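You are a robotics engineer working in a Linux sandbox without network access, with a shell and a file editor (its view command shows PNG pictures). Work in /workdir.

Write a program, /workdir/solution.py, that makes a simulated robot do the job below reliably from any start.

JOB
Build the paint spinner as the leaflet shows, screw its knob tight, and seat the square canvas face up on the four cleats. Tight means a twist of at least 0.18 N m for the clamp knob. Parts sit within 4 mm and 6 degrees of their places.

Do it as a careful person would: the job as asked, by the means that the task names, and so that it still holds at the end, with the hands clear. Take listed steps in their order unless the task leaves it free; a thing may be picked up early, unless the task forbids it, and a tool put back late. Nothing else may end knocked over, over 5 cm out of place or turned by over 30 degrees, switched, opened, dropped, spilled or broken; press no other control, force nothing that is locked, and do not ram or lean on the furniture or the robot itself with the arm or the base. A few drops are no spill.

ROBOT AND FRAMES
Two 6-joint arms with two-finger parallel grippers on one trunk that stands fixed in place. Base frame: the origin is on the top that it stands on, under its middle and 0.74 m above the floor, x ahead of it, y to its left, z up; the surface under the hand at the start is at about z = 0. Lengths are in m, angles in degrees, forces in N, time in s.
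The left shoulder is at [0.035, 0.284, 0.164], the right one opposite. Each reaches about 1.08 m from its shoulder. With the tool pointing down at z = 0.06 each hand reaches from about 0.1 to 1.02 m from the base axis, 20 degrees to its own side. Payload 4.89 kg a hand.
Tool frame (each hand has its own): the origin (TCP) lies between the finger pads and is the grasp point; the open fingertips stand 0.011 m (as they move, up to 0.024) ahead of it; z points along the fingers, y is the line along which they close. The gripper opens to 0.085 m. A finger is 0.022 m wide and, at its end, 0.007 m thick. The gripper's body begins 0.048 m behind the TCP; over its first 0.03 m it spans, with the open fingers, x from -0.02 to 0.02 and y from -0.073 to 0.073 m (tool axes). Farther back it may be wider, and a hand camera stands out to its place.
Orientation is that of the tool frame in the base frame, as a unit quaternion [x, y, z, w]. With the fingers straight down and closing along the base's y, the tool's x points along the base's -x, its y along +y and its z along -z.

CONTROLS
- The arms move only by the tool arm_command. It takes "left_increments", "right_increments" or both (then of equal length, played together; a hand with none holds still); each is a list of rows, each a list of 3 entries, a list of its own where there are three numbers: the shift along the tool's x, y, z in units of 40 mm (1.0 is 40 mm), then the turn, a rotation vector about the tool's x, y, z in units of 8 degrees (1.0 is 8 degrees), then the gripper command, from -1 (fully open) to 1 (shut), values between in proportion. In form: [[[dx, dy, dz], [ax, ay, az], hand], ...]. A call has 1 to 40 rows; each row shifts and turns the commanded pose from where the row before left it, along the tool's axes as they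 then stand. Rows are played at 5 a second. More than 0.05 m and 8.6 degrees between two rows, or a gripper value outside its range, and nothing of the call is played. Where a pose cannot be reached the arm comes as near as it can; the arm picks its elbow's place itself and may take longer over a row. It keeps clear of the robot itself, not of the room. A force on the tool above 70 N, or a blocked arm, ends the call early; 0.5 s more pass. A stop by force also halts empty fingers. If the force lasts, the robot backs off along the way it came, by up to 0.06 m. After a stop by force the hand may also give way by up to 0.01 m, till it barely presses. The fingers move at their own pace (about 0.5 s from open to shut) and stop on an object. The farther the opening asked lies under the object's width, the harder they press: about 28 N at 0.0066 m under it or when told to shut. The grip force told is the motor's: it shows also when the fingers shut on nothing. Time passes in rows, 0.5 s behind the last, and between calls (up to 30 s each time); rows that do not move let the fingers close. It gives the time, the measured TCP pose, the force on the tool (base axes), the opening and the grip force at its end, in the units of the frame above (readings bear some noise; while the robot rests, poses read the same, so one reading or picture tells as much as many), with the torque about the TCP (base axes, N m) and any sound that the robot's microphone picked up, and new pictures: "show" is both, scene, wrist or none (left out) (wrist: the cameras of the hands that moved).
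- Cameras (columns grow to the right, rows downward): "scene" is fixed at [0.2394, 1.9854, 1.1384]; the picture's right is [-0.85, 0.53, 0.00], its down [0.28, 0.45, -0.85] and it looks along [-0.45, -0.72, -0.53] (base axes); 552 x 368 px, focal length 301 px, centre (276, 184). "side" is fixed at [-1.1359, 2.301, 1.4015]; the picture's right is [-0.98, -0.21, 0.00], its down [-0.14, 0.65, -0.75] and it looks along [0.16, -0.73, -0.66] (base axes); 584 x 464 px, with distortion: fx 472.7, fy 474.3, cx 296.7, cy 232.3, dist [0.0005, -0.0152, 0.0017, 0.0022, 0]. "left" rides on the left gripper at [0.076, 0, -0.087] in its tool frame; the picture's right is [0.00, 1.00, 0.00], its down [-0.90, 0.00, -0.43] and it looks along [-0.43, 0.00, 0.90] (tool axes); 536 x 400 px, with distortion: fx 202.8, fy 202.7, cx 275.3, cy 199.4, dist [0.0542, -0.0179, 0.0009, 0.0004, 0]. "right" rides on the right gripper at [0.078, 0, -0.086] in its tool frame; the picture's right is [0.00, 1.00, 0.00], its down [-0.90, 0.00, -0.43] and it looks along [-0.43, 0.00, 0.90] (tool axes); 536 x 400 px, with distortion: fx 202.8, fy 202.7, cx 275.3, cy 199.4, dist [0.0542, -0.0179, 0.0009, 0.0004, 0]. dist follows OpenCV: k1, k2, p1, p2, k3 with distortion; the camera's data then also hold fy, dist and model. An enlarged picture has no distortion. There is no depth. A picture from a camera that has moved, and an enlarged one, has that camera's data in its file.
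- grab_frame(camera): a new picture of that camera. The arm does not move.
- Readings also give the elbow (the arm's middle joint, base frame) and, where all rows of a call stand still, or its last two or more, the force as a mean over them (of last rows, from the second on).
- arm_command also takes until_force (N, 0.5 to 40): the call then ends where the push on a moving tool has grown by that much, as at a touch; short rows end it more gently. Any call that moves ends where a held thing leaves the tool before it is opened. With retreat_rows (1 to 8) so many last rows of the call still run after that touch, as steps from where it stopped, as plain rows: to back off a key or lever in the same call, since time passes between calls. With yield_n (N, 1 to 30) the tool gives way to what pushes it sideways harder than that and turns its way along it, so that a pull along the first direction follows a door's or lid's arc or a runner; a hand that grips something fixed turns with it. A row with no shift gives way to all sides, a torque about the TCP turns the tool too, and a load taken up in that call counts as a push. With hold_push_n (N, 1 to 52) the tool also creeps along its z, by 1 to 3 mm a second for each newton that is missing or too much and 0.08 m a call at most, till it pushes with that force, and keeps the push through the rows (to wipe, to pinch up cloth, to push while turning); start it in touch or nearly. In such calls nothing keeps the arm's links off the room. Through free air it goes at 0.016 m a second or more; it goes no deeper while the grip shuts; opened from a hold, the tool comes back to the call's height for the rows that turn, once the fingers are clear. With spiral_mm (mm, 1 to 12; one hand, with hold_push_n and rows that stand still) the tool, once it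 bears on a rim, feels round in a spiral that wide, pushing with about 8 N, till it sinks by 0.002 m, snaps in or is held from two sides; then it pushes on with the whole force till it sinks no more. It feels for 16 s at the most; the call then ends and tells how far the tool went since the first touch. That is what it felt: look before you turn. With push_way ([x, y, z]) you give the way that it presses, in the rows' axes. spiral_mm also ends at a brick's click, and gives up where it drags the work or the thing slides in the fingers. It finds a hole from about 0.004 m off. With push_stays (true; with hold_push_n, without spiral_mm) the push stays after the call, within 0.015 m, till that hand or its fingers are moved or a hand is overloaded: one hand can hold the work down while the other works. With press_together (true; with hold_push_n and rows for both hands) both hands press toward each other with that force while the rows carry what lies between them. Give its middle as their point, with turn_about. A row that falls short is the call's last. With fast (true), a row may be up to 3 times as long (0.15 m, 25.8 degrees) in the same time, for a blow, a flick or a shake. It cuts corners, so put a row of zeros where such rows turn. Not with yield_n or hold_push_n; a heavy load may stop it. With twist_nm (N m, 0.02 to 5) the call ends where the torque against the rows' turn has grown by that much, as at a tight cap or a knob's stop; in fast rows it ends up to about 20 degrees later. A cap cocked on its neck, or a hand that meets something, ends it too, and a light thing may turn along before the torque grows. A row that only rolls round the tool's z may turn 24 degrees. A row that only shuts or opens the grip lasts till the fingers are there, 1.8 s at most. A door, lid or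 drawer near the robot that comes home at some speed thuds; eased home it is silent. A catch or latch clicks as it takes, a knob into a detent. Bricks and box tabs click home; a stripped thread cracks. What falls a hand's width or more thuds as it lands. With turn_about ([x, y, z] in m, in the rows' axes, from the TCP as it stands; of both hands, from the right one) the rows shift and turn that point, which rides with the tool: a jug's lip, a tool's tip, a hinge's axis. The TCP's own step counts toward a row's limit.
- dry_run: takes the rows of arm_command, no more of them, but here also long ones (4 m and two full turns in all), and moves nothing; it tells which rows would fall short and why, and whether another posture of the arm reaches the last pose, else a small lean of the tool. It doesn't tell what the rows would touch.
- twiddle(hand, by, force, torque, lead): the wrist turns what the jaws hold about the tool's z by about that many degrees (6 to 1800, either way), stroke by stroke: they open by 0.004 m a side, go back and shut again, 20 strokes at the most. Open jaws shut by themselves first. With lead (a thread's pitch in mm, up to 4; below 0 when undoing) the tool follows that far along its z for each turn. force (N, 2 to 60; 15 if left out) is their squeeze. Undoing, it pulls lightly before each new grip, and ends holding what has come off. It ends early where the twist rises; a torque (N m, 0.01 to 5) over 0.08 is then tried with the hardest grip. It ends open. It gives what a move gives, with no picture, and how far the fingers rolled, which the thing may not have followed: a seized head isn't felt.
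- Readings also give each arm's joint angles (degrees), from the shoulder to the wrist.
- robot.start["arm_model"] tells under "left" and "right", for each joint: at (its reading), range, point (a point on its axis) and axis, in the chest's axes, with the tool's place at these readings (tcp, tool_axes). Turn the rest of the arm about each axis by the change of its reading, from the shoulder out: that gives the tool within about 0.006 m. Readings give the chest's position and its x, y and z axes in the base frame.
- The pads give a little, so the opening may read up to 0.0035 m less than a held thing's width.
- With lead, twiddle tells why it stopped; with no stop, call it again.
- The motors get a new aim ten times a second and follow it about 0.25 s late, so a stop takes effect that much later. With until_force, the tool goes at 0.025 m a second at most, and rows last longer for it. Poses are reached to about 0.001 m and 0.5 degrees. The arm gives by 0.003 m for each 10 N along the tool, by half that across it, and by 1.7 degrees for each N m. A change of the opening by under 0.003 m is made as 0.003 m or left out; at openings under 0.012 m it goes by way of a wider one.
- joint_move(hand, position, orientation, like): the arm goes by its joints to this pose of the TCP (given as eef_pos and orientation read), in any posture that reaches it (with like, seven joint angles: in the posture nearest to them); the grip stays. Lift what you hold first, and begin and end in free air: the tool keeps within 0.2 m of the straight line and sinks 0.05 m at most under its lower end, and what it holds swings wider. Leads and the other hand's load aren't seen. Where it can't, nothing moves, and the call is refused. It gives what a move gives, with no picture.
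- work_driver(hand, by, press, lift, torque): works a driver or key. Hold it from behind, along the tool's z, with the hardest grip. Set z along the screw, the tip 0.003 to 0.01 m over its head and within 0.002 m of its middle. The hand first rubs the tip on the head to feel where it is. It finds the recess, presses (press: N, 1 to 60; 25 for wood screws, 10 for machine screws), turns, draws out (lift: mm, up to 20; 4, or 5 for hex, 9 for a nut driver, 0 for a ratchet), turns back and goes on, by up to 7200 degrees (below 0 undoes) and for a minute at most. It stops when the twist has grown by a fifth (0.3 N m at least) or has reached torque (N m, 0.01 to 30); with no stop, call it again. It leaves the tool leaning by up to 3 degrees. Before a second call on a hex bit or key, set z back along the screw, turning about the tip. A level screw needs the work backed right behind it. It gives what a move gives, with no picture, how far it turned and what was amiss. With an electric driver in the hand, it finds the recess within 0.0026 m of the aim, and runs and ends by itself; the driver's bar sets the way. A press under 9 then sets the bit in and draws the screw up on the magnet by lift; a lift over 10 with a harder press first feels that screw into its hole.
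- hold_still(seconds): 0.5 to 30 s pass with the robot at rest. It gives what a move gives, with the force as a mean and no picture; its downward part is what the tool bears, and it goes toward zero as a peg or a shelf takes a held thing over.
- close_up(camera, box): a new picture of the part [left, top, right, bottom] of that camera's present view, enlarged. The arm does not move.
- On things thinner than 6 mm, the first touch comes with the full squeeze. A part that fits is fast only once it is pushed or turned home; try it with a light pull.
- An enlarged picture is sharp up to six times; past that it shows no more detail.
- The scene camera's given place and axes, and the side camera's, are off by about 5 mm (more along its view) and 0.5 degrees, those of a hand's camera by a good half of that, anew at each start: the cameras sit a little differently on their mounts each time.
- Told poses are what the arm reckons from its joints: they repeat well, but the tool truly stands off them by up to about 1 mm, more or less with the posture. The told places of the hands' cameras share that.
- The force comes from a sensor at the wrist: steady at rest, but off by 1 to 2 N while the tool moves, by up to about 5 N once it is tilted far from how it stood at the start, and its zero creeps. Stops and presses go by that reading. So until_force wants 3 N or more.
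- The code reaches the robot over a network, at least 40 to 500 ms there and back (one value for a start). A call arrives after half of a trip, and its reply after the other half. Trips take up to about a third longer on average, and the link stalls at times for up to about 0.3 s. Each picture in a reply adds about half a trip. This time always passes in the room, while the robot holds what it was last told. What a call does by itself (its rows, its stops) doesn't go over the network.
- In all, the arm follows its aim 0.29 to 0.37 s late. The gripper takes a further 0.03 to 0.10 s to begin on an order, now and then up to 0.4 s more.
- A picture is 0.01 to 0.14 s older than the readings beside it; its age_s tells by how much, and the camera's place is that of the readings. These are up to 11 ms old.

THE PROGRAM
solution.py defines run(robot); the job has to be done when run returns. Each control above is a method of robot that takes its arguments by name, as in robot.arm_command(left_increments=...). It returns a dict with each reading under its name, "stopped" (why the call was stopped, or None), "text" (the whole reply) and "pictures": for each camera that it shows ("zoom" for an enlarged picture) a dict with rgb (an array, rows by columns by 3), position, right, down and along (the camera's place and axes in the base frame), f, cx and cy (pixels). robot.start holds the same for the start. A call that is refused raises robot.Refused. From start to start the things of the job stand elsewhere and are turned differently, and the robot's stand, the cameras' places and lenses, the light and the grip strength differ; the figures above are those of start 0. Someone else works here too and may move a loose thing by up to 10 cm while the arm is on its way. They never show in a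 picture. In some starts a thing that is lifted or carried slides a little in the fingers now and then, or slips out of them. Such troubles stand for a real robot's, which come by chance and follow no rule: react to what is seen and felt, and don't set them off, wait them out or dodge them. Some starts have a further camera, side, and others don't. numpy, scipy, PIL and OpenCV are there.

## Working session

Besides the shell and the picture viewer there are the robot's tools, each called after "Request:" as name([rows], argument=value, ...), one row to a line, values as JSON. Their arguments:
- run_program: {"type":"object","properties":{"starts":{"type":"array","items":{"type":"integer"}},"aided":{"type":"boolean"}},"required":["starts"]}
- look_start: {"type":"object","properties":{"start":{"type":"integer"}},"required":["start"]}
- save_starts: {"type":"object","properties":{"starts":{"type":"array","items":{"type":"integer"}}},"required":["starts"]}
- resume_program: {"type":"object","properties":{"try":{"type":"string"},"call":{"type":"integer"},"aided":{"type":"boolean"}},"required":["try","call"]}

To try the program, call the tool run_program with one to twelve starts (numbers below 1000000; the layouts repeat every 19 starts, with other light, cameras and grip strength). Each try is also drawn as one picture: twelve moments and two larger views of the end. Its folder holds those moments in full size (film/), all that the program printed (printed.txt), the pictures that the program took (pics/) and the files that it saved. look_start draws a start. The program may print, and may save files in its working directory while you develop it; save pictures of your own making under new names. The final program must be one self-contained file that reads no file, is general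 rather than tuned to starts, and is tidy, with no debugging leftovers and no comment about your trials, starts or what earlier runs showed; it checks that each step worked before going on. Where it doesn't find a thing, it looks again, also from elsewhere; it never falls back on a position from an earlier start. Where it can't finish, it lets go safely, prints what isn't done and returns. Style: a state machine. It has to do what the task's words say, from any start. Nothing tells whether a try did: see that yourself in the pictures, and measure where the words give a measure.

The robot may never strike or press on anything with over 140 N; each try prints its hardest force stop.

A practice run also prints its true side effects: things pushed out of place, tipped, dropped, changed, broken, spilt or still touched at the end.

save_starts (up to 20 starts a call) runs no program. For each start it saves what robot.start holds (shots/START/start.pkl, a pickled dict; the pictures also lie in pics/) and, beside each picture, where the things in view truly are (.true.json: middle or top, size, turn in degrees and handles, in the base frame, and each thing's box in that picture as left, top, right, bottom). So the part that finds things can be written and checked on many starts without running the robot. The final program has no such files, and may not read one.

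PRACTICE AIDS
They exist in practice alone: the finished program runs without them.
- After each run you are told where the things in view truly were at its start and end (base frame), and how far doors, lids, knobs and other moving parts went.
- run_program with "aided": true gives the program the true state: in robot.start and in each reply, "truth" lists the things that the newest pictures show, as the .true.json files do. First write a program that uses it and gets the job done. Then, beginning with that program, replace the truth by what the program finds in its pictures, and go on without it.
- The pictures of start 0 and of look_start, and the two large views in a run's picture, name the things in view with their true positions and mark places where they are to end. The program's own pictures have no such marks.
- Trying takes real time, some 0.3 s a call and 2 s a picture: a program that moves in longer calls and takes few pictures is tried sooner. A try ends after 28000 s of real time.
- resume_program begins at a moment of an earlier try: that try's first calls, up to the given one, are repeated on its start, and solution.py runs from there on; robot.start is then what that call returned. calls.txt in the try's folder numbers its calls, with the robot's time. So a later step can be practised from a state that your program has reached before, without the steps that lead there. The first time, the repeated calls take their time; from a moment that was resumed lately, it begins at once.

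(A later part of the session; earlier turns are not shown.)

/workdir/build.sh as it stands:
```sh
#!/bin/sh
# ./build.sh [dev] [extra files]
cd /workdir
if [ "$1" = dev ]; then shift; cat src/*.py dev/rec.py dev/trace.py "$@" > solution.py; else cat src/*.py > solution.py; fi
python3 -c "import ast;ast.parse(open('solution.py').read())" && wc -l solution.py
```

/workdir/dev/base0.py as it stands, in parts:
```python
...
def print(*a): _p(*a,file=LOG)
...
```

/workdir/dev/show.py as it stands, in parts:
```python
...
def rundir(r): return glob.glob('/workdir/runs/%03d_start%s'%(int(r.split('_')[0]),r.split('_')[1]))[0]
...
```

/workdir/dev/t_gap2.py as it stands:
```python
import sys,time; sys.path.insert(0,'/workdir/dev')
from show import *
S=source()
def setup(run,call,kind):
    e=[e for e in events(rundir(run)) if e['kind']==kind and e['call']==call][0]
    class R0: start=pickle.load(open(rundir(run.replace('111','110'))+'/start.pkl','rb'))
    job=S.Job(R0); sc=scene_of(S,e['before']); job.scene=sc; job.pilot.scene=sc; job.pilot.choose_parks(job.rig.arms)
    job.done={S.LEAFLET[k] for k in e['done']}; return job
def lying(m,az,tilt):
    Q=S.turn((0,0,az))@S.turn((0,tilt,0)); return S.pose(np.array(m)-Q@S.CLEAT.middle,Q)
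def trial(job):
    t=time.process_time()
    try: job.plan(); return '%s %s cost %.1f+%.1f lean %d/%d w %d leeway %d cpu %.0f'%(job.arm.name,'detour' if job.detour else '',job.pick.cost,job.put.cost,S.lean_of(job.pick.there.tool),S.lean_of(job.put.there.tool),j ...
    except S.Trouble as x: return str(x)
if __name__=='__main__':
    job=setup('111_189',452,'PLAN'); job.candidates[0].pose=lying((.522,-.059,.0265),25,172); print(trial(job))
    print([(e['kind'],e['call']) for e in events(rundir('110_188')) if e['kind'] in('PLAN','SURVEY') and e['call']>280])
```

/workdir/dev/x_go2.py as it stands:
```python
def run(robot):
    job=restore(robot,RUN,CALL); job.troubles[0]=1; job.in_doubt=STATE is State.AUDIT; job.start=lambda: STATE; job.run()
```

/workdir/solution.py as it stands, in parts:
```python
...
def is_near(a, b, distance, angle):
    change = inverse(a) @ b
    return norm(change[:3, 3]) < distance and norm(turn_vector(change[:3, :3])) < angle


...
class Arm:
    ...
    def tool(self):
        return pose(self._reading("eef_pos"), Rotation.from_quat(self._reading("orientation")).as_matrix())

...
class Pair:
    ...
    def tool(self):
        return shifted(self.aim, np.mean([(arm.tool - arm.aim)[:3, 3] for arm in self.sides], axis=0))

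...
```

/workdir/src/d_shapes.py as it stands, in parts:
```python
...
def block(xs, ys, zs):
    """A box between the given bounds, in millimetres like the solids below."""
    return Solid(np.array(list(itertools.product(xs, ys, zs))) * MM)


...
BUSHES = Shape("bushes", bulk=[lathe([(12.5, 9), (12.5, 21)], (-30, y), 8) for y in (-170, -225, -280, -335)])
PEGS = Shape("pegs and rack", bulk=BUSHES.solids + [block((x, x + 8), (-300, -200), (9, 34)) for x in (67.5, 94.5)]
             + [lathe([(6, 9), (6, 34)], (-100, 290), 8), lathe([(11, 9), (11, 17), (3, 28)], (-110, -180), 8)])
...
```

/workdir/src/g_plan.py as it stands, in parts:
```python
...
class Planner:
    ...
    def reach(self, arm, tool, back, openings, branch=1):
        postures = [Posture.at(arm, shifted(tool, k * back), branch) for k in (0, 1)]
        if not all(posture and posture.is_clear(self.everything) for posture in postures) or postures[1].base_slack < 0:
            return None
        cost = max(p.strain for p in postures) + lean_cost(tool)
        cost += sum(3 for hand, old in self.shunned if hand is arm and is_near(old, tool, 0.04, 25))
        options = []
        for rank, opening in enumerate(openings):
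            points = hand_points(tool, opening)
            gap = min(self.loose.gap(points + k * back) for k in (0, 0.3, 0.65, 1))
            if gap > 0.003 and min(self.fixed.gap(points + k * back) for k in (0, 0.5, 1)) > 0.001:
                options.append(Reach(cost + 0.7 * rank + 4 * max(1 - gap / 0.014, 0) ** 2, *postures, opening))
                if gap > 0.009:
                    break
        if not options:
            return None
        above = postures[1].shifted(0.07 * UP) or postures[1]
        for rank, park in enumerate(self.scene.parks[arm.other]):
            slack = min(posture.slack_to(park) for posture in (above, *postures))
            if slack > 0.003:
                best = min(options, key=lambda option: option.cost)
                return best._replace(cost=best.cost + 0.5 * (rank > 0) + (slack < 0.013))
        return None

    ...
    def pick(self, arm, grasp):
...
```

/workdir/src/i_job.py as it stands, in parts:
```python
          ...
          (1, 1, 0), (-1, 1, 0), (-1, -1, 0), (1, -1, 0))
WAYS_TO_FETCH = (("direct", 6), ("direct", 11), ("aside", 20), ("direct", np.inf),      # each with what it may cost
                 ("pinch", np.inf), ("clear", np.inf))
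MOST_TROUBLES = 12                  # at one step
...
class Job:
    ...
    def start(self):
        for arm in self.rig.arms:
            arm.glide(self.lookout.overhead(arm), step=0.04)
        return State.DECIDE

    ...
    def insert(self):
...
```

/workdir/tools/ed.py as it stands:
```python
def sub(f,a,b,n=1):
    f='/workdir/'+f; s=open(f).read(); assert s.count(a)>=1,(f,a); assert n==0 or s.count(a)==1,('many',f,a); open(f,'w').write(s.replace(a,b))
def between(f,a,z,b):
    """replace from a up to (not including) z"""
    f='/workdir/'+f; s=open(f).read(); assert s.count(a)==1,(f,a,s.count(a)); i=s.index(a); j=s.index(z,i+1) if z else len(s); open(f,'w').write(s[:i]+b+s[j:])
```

View /tmp/m.png

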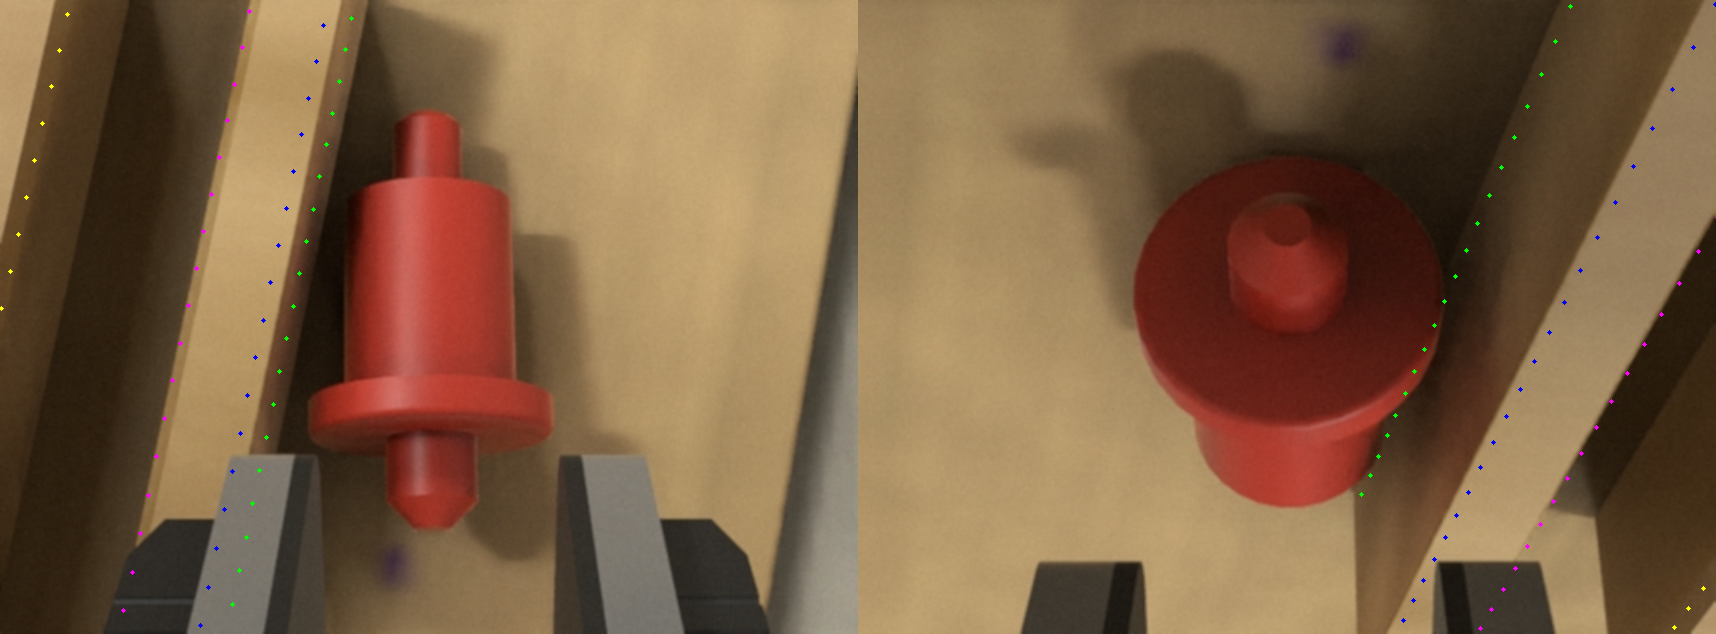

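```bash
cd /workdir && export OMP_NUM_THREADS=1 OPENBLAS_NUM_THREADS=1 && PYTHONPATH=tools python3 - <<'EOF'
from ed import *
sub('src/d_shapes.py','''[block((x, x + 8), (-300, -200), (9, 34)) for x in (67.5, 94.5)]''','''[block((x, x + 11), (-301, -199), (9, 35)) for x in (65, 94)]''')
sub('src/g_plan.py','''        cost += sum(3 for hand, old in self.shunned if hand is arm and is_near(old, tool, 0.04, 25))
''','''        cost += 3 * sum(hand is arm and is_near(old, tool, 0.04, 25) for hand, old in self.shunned) ** 2
''')
sub('src/i_job.py','''WAYS_TO_FETCH = (("direct", 6), ("direct", 11), ("aside", 20), ("direct", np.inf),      # each with what it may cost
                 ("pinch", np.inf), ("clear", np.inf))''','''WAYS_TO_FETCH = (("direct", 6), ("direct", 11), ("aside", 20), ("direct", 28),      # each with what it may cost
                 ("pinch", 28), ("clear", 28), ("direct", np.inf), ("pinch", np.inf))''')
EOF
./build.sh; awk 'length>120' solution.py; cat > /tmp/t.py <<'EOF'
import sys; sys.path.insert(0,'/workdir/dev')
import t_gap2
from t_gap2 import *
import shutil
if not os.path.exists(rundir('112_188')+'/start.pkl'): shutil.copy(rundir('110_188')+'/start.pkl',rundir('112_188'))
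job=setup('112_188',335,'PLAN')
for k in range(5): print(trial(job),job.part.name,job.pick.there.tool[:3,1].round(2))
EOF
python3 /tmp/t.py
```

```text
2793 solution.py
right detour cost 3.1+0.7 lean 14/14 w 47 leeway 40 cpu 2 cleat [-0.01  1.    0.  ]
left detour cost 4.1+0.9 lean 14/14 w 47 leeway 40 cpu 2 cleat [-0.01  1.    0.  ]
right detour cost 6.1+0.7 lean 14/14 w 47 leeway 40 cpu 2 cleat [-0.01  1.    0.  ]
left detour cost 7.1+0.9 lean 14/14 w 47 leeway 40 cpu 3 cleat [-0.01  1.    0.  ]
right detour cost 15.1+0.7 lean 14/14 w 47 leeway 40 cpu 3 cleat [-0.01  1.    0.  ]
```

```bash
cd /workdir; echo "RUN,CALL,STATE='110_start188',298,State.SURVEY; MOST_TROUBLES=8" > /tmp/p.py; ./build.sh dev dev/resume.py /tmp/p.py dev/x_go2.py
```

```text
2907 solution.py
```

Request:
resume_program(try="110_start188", call=298)

```text
start 188: the program ran to its end; ended at 1047 s after 134 calls; force stops 0; side effects: none; picture: runs/113_start188/film.png
truly, at the start (base frame, m): spinner foot middle [0.438, -0.061, 0.037], turned -91.0 degrees; spinner hub middle [0.15, 0.237, 0.027], turned -125.0 degrees; lower arm middle [0.345, 0.23, 0.015], turned -90.0 degrees; upper arm middle [0.448, 0.257, 0.015], turned -99.0 degrees; canvas cleat middle [0.378, 0.075, 0.033], turned -31.0 degrees; canvas cleat middle [0.368, -0.477, 0.012], turned -162.0 degrees; canvas cleat middle [0.492, -0.357, 0.033], turned -172.0 degrees; canvas cleat middle [0.497, -0.267, 0.033], turned 95.0 degrees; square canvas middle [0.44, -0.285, 0.085], turned -90.0 degrees; clamp knob middle [0.298, -0.032, 0.017], turned -155.0 degrees; spinner leaflet middle [0.637, -0.071, 0.133], turned -91.0 degrees; mailer leaflet middle [0.624, 0.485, 0.133], turned -90.0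 degrees; spinner board middle [0.355, -0.035, 0.017], turned -90.0 degrees
truly, at the end (base frame, m): spinner foot middle [0.438, -0.061, 0.037], turned -91.0 degrees; thrust bearing middle [0.438, -0.061, 0.038], turned -153.0 degrees; spinner hub middle [0.438, -0.061, 0.073], turned -131.0 degrees; lower arm middle [0.438, -0.062, 0.081], turned -40.0 degrees; upper arm middle [0.438, -0.062, 0.081], turned 49.0 degrees; brass washer middle [0.437, -0.062, 0.089], turned -85.0 degrees; canvas cleat middle [0.386, -0.017, 0.1], turned -17.0 degrees; canvas cleat middle [0.393, -0.114, 0.1], turned -69.0 degrees; canvas cleat middle [0.483, -0.009, 0.1], turned -139.0 degrees; canvas cleat middle [0.492, -0.106, 0.1], turned 0.0 degrees; square canvas middle [0.439, -0.062, 0.122], turned -175.0 degrees; clamp knob middle [0.438, -0.061, 0.099], turned 38.0 degrees
The spinner is built, its knob is tight and the canvas is seated.
```

```bash
cd /workdir; ls runs/111_start189/; cp runs/110_start189/start.pkl runs/111_start189/start.pkl; sed -n '431,434p' runs/111_start189/calls.txt | cut -c1-160; echo "RUN,CALL,STATE='111_start189',432,State.SURVEY; MOST_TROUBLES=8" > /tmp/p.py; ./build.sh dev dev/resume.py /tmp/p.py dev/x_go2.py
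```

```text
calls.txt
events.pkl
film
film.png
log.txt
pics
printed.txt
solution.py
start.pkl
views.pkl
431 937.1 s close_up
432 937.3 s close_up
433 938.8 s arm_command
434 941.4 s arm_command
2907 solution.py
```

Request:
resume_program(try="111_start189", call=432)

```text
start 189: the program ran to its end; ended at 1414 s after 261 calls; force stops 2, the hardest at 85 N; side effects: none; picture: runs/114_start189/film.png
truly, at the start (base frame, m): spinner foot middle [0.321, -0.091, 0.037], turned 13.0 degrees; thrust bearing middle [0.135, 0.046, 0.005], turned 169.0 degrees; spinner hub middle [0.26, 0.135, 0.039], turned -27.0 degrees; lower arm middle [0.32, 0.297, 0.015], turned -126.0 degrees; upper arm middle [0.449, 0.286, 0.015], turned 101.0 degrees; brass washer middle [0.245, -0.215, 0.019], turned -90.0 degrees; canvas cleat middle [0.482, -0.088, 0.033], turned -36.0 degrees; canvas cleat middle [0.432, -0.394, 0.033], turned -89.0 degrees; canvas cleat middle [0.485, -0.349, 0.033], turned 27.0 degrees; canvas cleat middle [0.385, -0.421, 0.033], turned -61.0 degrees; square canvas middle [0.44, -0.285, 0.085], turned -90.0 degrees; clamp knob middle [0.098, -0.104, 0.008], turned -114.0 degrees; spinner leaflet middle [0.63, -0.035, 0.133], turned -90.0 degrees; mailer leaflet middle [0.624, 0.485, 0.133], turned -90.0 degrees; spinner board middle [0.355, -0.035, 0.017], turned -90.0 degrees
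truly, at the end (base frame, m): spinner foot middle [0.321, -0.091, 0.037], turned 13.0 degrees; thrust bearing middle [0.321, -0.091, 0.038], turned -175.0 degrees; spinner hub middle [0.321, -0.091, 0.073], turned -65.0 degrees; lower arm middle [0.321, -0.091, 0.081], turned -65.0 degrees; upper arm middle [0.321, -0.091, 0.081], turned -154.0 degrees; brass washer middle [0.321, -0.091, 0.089], turned -99.0 degrees; canvas cleat middle [0.383, -0.061, 0.1], turned 62.0 degrees; canvas cleat middle [0.291, -0.029, 0.1], turned -151.0 degrees; canvas cleat middle [0.35, -0.154, 0.1], turned 160.0 degrees; canvas cleat middle [0.258, -0.122, 0.1], turned 115.0 degrees; square canvas middle [0.319, -0.091, 0.122], turned -19.0 degrees; clamp knob middle [0.321, -0.091, 0.099], turned 170.0 degrees
SURVEY: a pose is out of reach
APPROACH: the cleat lies otherwise than it seemed to
The spinner is built, its knob is tight and the canvas is seated.
```

```bash
cd /workdir; grep -v "feel\|  hole" runs/114_start189/log.txt | cut -c1-260 | sed -n 1,70p
```

```text
  #1 hold_st right {'seconds': 0.5} [0.3535, 0.1203, 0.1957] F [1.7, -3.5, -0.2] w 0.0369  ['hardest press of base, trunk or arm so far: 62 N', 'stops so far: 4, the hardest at 85 N']
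SURVEY cleat #433 t922 cpu1
  #434 arm_com left {} [0.5293, 0.5117, 0.525] F [-1.0, -0.2, -0.1] w 0.0852  ['hardest press of base, trunk or arm so far: 62 N', 'stops so far: 4, the hardest at 85 N']
  #435 arm_com left {} [0.5922, 0.3615, 0.3618] F [-0.8, -0.2, -0.1] w 0.0852  ['hardest press of base, trunk or arm so far: 62 N', 'stops so far: 4, the hardest at 85 N']
  #437 arm_com left {} [0.3404, 0.3314, 0.3414] F [0.1, -0.2, -0.5] w 0.0852  ['hardest press of base, trunk or arm so far: 62 N', 'stops so far: 4, the hardest at 85 N']
  #439 arm_com left {} [0.2752, 0.0876, 0.3419] F [0.3, 0.6, 0.0] w 0.0852  ['left hand out of reach, approached as far as the arm can: row 10 (row 10: the arm would meet the other arm; short by 0.01 m and 0.0 degrees)', 'hardest press of base, trunk or arm so
  #440 arm_com left {} [0.3132, 0.155, 0.339] F [-0.2, -0.2, -0.9] w 0.0852  ['hardest press of base, trunk or arm so far: 62 N', 'stops so far: 4, the hardest at 85 N']
TROUBLE survey a pose is out of reach
RECOVER cleat #440 t932 cpu1
SURVEY cleat #440 t932 cpu1
  #441 arm_com left {} [0.3131, 0.1548, 0.3389] F [-0.5, -0.2, -0.5] w 0.0852  ['hardest press of base, trunk or arm so far: 62 N', 'stops so far: 4, the hardest at 85 N']
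  #442 arm_com left {} [0.4704, 0.3307, 0.3397] F [0.0, 0.0, -0.2] w 0.0852  ['hardest press of base, trunk or arm so far: 62 N', 'stops so far: 4, the hardest at 85 N']
  #444 arm_com left {} [0.3402, 0.3304, 0.3401] F [0.1, 0.1, -0.9] w 0.0852  ['hardest press of base, trunk or arm so far: 62 N', 'stops so far: 4, the hardest at 85 N']
  #446 arm_com right {} [0.3049, -0.2078, 0.4481] F [1.6, -2.0, -0.3] w 0.0369  ['hardest press of base, trunk or arm so far: 62 N', 'stops so far: 4, the hardest at 85 N']
  #447 arm_com left {} [0.2699, 0.0795, 0.3398] F [-0.4, 0.5, -0.3] w 0.0852  ['hardest press of base, trunk or arm so far: 62 N', 'stops so far: 4, the hardest at 85 N']
  #449 arm_com left {} [0.4502, 0.0803, 0.3405] F [-0.3, -0.2, -0.1] w 0.0852  ['hardest press of base, trunk or arm so far: 62 N', 'stops so far: 4, the hardest at 85 N']
  #451 arm_com left {} [0.4202, 0.3799, 0.3601] F [0.2, -0.2, 0.1] w 0.0852  ['hardest press of base, trunk or arm so far: 62 N', 'stops so far: 4, the hardest at 85 N']
  #452 arm_com right {} [0.3049, -0.2078, 0.4481] F [1.5, -2.1, -0.4] w 0.0852  ['hardest press of base, trunk or arm so far: 62 N', 'stops so far: 4, the hardest at 85 N']
  #453 arm_com right {} [0.4698, -0.3302, 0.3398] F [-1.3, 0.8, 0.1] w 0.0852  ['hardest press of base, trunk or arm so far: 62 N', 'stops so far: 4, the hardest at 85 N']
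  #455 arm_com right {} [0.3401, -0.3296, 0.3403] F [-1.3, 1.5, -0.3] w 0.0852  ['hardest press of base, trunk or arm so far: 62 N', 'stops so far: 4, the hardest at 85 N']
  #457 arm_com right {} [0.2695, -0.0803, 0.34] F [-1.7, 0.7, 0.2] w 0.0852  ['hardest press of base, trunk or arm so far: 62 N', 'stops so far: 4, the hardest at 85 N']
  #459 arm_com right {} [0.4496, -0.0791, 0.3398] F [-1.1, 0.4, 0.2] w 0.0852  ['hardest press of base, trunk or arm so far: 62 N', 'stops so far: 4, the hardest at 85 N']
  #461 arm_com right {} [0.4197, -0.3793, 0.3598] F [0.2, 0.3, -0.8] w 0.0852  ['hardest press of base, trunk or arm so far: 62 N', 'stops so far: 4, the hardest at 85 N']
     [('cleat', ([385, -421, 33], 0)), ('canvas', ([441, -284, 85], 90))]
PLAN cleat #461 t963 cpu3
    plan right  cost 0.4+0.1 lean 0/0 w 27 [-24. -11. 146. 136.  90.  39.] [ 34. -14. 135. 122.  90. -79.]
APPROACH cleat #461 t963 cpu3
  #462 arm_com right {} [0.4198, -0.3794, 0.3597] F [-0.1, -0.2, -0.4] w 0.0453  ['hardest press of base, trunk or arm so far: 62 N', 'stops so far: 4, the hardest at 85 N']
  #463 arm_com right {} [0.3842, -0.4209, 0.1105] F [0.2, 0.2, -0.2] w 0.0453  ['hardest press of base, trunk or arm so far: 62 N', 'stops so far: 4, the hardest at 85 N']
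    inspect v10 sh 0.90 True cleat [ 385.7 -419.8   33. ] t0 y0 
GRASP cleat #464 t969 cpu4
  #465 arm_com right {} [0.3853, -0.4198, 0.1105] F [0.1, 0.0, -0.6] w 0.0453  ['hardest press of base, trunk or arm so far: 62 N', 'stops so far: 4, the hardest at 85 N']
  #466 arm_com right {'until_force': 5} [0.3852, -0.42, 0.0589] F [0.0, -0.3, -0.4] w 0.0453  ['hardest press of base, trunk or arm so far: 62 N', 'stops so far: 4, the hardest at 85 N']
  #467 arm_com right {} [0.3849, -0.42, 0.059] F [-0.5, 0.2, 1.1] w 0.0267  ['hardest press of base, trunk or arm so far: 62 N', 'stops so far: 4, the hardest at 85 N']
  #468 arm_com right {'until_force': 12} [0.3849, -0.4197, 0.1103] F [0.0, 0.1, -1.3] w 0.0267  ['hardest press of base, trunk or arm so far: 62 N', 'stops so far: 4, the hardest at 85 N']
CARRY cleat #468 t979 cpu4
    gauge v11 sh 0.87  cleat [ 386.1 -419.9   84.4] t1 y-0 d [-0.6  0.2 -0.1] r [-0.9  0.1  0. ] w 26.7
  #470 arm_com right {} [0.2803, -0.1429, 0.1605] F [0.3, 0.1, -1.1] w 0.0267  ['hardest press of base, trunk or arm so far: 62 N', 'stops so far: 4, the hardest at 85 N']
  #471 arm_com right {} [0.26, -0.1217, 0.1603] F [0.5, -0.6, -0.6] w 0.0267  ['hardest press of base, trunk or arm so far: 62 N', 'stops so far: 4, the hardest at 85 N']
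INSERT cleat #471 t990 cpu4
    locate v12 sh 0.52  hub [320.9 -89.7  72.8] t0 y118 
    gauge v13 sh 0.88  cleat [ 260.  -120.7  134.4] t0 y177 d [-0.  -1.  -0.1] r [-0.1 -0.3  0. ] w 26.7
  #475 arm_com right {} [0.2581, -0.1244, 0.1397] F [-0.2, 0.5, -0.8] w 0.0267  ['hardest press of base, trunk or arm so far: 62 N', 'stops so far: 4, the hardest at 85 N']
  #476 arm_com right {} [0.2592, -0.1243, 0.1398] F [0.2, 0.5, -0.8] w 0.0267  ['hardest press of base, trunk or arm so far: 62 N', 'stops so far: 4, the hardest at 85 N']
  #477 arm_com right {} [0.2592, -0.1243, 0.1398] F [0.1, 0.4, -0.8] w 0.0267  ['hardest press of base, trunk or arm so far: 62 N', 'stops so far: 4, the hardest at 85 N']
  #478 arm_com right {} [0.2591, -0.1243, 0.1388] F [0.0, 0.4, -0.6] w 0.0267  ['hardest press of base, trunk or arm so far: 62 N', 'stops so far: 4, the hardest at 85 N']
  #479 arm_com right {} [0.2592, -0.1245, 0.1376] F [0.0, 0.1, -0.8] w 0.0267  ['hardest press of base, trunk or arm so far: 62 N', 'stops so far: 4, the hardest at 85 N']
  #480 arm_com right {} [0.2594, -0.1244, 0.1366] F [-0.5, -0.2, -0.9] w 0.0267  ['hardest press of base, trunk or arm so far: 62 N', 'stops so far: 4, the hardest at 85 N']
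  #481 arm_com right {} [0.2592, -0.1244, 0.1357] F [-0.6, 0.0, -0.5] w 0.0267  ['hardest press of base, trunk or arm so far: 62 N', 'stops so far: 4, the hardest at 85 N']
  #482 arm_com right {} [0.2592, -0.1245, 0.1345] F [0.1, 0.1, -0.3] w 0.0267  ['hardest press of base, trunk or arm so far: 62 N', 'stops so far: 4, the hardest at 85 N']
  #483 arm_com right {} [0.2593, -0.1242, 0.1333] F [-0.1, -0.4, -0.1] w 0.0267  ['hardest press of base, trunk or arm so far: 62 N', 'stops so far: 4, the hardest at 85 N']
  #484 arm_com right {} [0.2593, -0.1242, 0.1324] F [0.2, -0.3, 0.1] w 0.0267  ['hardest press of base, trunk or arm so far: 62 N', 'stops so far: 4, the hardest at 85 N']
  #485 arm_com right {} [0.2593, -0.1242, 0.1313] F [0.5, 0.0, -0.4] w 0.0267  ['hardest press of base, trunk or arm so far: 62 N', 'stops so far: 4, the hardest at 85 N']
  #486 arm_com right {} [0.2593, -0.1242, 0.1301] F [-0.1, -0.4, -0.4] w 0.0267  ['hardest press of base, trunk or arm so far: 62 N', 'stops so far: 4, the hardest at 85 N']
  #487 arm_com right {} [0.2593, -0.1242, 0.1291] F [-0.1, -0.7, -0.2] w 0.0267  ['hardest press of base, trunk or arm so far: 62 N', 'stops so far: 4, the hardest at 85 N']
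  #488 arm_com right {} [0.2595, -0.1243, 0.128] F [-0.2, -0.5, -0.6] w 0.0267  ['hardest press of base, trunk or arm so far: 62 N', 'stops so far: 4, the hardest at 85 N']
  #489 arm_com right {} [0.2593, -0.1244, 0.1289] F [-0.3, -0.4, -0.5] w 0.0267  ['hardest press of base, trunk or arm so far: 62 N', 'stops so far: 4, the hardest at 85 N']
  #490 arm_com right {} [0.2594, -0.1244, 0.13] F [0.0, -0.4, -0.2] w 0.0267  ['hardest press of base, trunk or arm so far: 62 N', 'stops so far: 4, the hardest at 85 N']
  #491 arm_com right {} [0.2594, -0.1245, 0.1299] F [0.1, -0.6, -0.4] w 0.0363  ['hardest press of base, trunk or arm so far: 62 N', 'stops so far: 4, the hardest at 85 N']
  #492 arm_com right {} [0.2593, -0.1242, 0.2] F [-0.4, 0.1, -0.7] w 0.0363  ['hardest press of base, trunk or arm so far: 62 N', 'stops so far: 4, the hardest at 85 N']
CHECK cleat #492 t1020 cpu5
    locate v15 sh 0.51  hub [320.9 -90.2  72.8] t0 y118 
    is_seated v16 sh 0.91 True cleat [ 259.3 -123.4  100.4] t0 y-152 
AUDIT canvas #494 t1020 cpu5
  #495 arm_com right {} [0.294, -0.1127, 0.3293] F [1.5, -1.1, -0.5] w 0.0363  ['hardest press of base, trunk or arm so far: 62 N', 'stops so far: 4, the hardest at 85 N']
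    locate v17 sh 0.47  hub [321.1 -90.3  72.8] t0 y117 
    is_seated v18 sh 0.07 False cleat None 
    is_seated v19 sh 0.05 False cleat None 
    is_seated v20 sh 0.87 True cleat [ 259.4 -122.8   98.9] t1 y-153 
    is_seated v21 sh 0.16 False cleat None 
```

```bash
cd /workdir && grep -v "feel\|  hole\|^  #" runs/114_start189/log.txt | grep -i "survey\|\[(\|inspect\|plan \|TROUBLE" | cut -c1-150; grep -o "stops so far: [0-9]*, the hardest at [0-9]* N" runs/114_start189/log.txt | sort | uniq -c
```

```text
SURVEY cleat #433 t922 cpu1
TROUBLE survey a pose is out of reach
SURVEY cleat #440 t932 cpu1
     [('cleat', ([385, -421, 33], 0)), ('canvas', ([441, -284, 85], 90))]
PLAN cleat #461 t963 cpu3
    plan right  cost 0.4+0.1 lean 0/0 w 27 [-24. -11. 146. 136.  90.  39.] [ 34. -14. 135. 122.  90. -79.]
    inspect v10 sh 0.90 True cleat [ 385.7 -419.8   33. ] t0 y0 
SURVEY cleat #505 t1033 cpu6
     [('cleat', ([483, -88, 33], 0)), ('cleat', ([432, -393, 33], 0)), ('cleat', ([477, -194, 20], 80)), ('canvas', ([441, -284, 85], 90))]
PLAN cleat #525 t1062 cpu7
    plan left  cost 0.2+0.0 lean 0/0 w 27 [  39.   32.   93.  125.   90. -134.] [ 43.  17. 104. 121.  90. -13.]
    inspect v33 sh 0.89 True cleat [481.2 -86.   33. ] t0 y1 
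PLAN cleat #555 t1116 cpu9
    plan right  cost 1.8+1.0 lean 19/19 w 27 [ -30.   -2.  139.  127.   72. -119.] [ 47.  -3. 136. 151.  98.  22.]
    inspect v40 sh 0.83 True cleat [ 432.7 -393.1   33. ] t0 y2 
PLAN cleat #590 t1179 cpu11
    plan right detour cost 9.8+1.7 lean 30/30 w 10 [ -5.  18. 120. 118.  66.  50.] [38. 38. 83. 97. 72. 33.]
    inspect v47 sh 0.72 True cleat [ 477.5 -193.7   21.8] t79 y-55 
PLAN cleat #603 t1212 cpu14
    plan left  cost 3.1+2.7 lean 40/40 w 27 [ 20.  27. 105.  94.  78.  15.] [  37.   30.   88.   97.   55. -124.]
    inspect v48 sh 0.75 True cleat [363.3 100.4  21.1] t79 y4 
TROUBLE approach the cleat lies otherwise than it seemed to
PLAN cleat #607 t1224 cpu14
    plan left  cost 3.0+2.7 lean 39/39 w 27 [ 21.  27. 105.  94.  79.  14.] [  37.   30.   87.   97.   55. -124.]
    inspect v49 sh 0.72 True cleat [363.4 100.4  21. ] t79 y4 
PLAN canvas #644 t1280 cpu16
    plan right  cost 1.2+7.8 lean 14/90 w 17 [ 10.  -5. 123. 116. 105. 100.] [ 54.  56.  61.  27. 121.  90.]
    inspect v62 sh 0.94 True canvas [ 440.5 -284.5   84.4] t90 y-90 
    189 stops so far: 4, the hardest at 85 N
```

```bash
cd /workdir && export OMP_NUM_THREADS=1 OPENBLAS_NUM_THREADS=1; ./build.sh && mkdir -p keep/src_v6 && cp src/*.py keep/src_v6/ && time python3 dev/sim.py 0-30
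```

```text
2793 solution.py
0 ok t649 cpu18 ['detour cleat'] 
5 ok t635 cpu14 ['detour cleat'] 
9 ok t610 cpu32 ['canvas CARRY: there is no free way to the spinner for both hands'] 
10 ok t603 cpu16 ['detour cleat'] 
14 ok t653 cpu27 ['canvas APPROACH: there is no free way to the spinner for both hands x2'] 
19 ok t649 cpu20 ['canvas APPROACH: there is no free way to the spinner for both hands', 'under saw 4 in 45 s'] 
20 ok t666 cpu23 ['pinch knob'] 
21 ok t582 cpu16 ['flip'] 
23 ok t610 cpu12 ['under saw 4 in 54 s'] 
29 ok t679 cpu37 ['detour cleat', 'canvas APPROACH: there is no free way to the spinner for both hands'] 
clean 21 of 31 time,cpu [610.2381  15.7143]
real	4m44.053s
user	9m21.151s
sys	0m0.249s
```

```bash
cd /workdir && ./build.sh && cp solution.py keep/final_v6.py && awk 'length>120' solution.py; grep -n "open(\|pickle\|truth\|print(" solution.py; python3 -m pyflakes solution.py 2>/dev/null
```

```text
2793 solution.py
2274:                print(f"{state.name}: {trouble if isinstance(trouble, Trouble) else repr(trouble)}")
2774:        print("The spinner is built, its knob is tight and the canvas is seated.")
2788:        print("Not done:", "; ".join(step.words for step in self.to_do) or "the last check of the finished spinner")
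```

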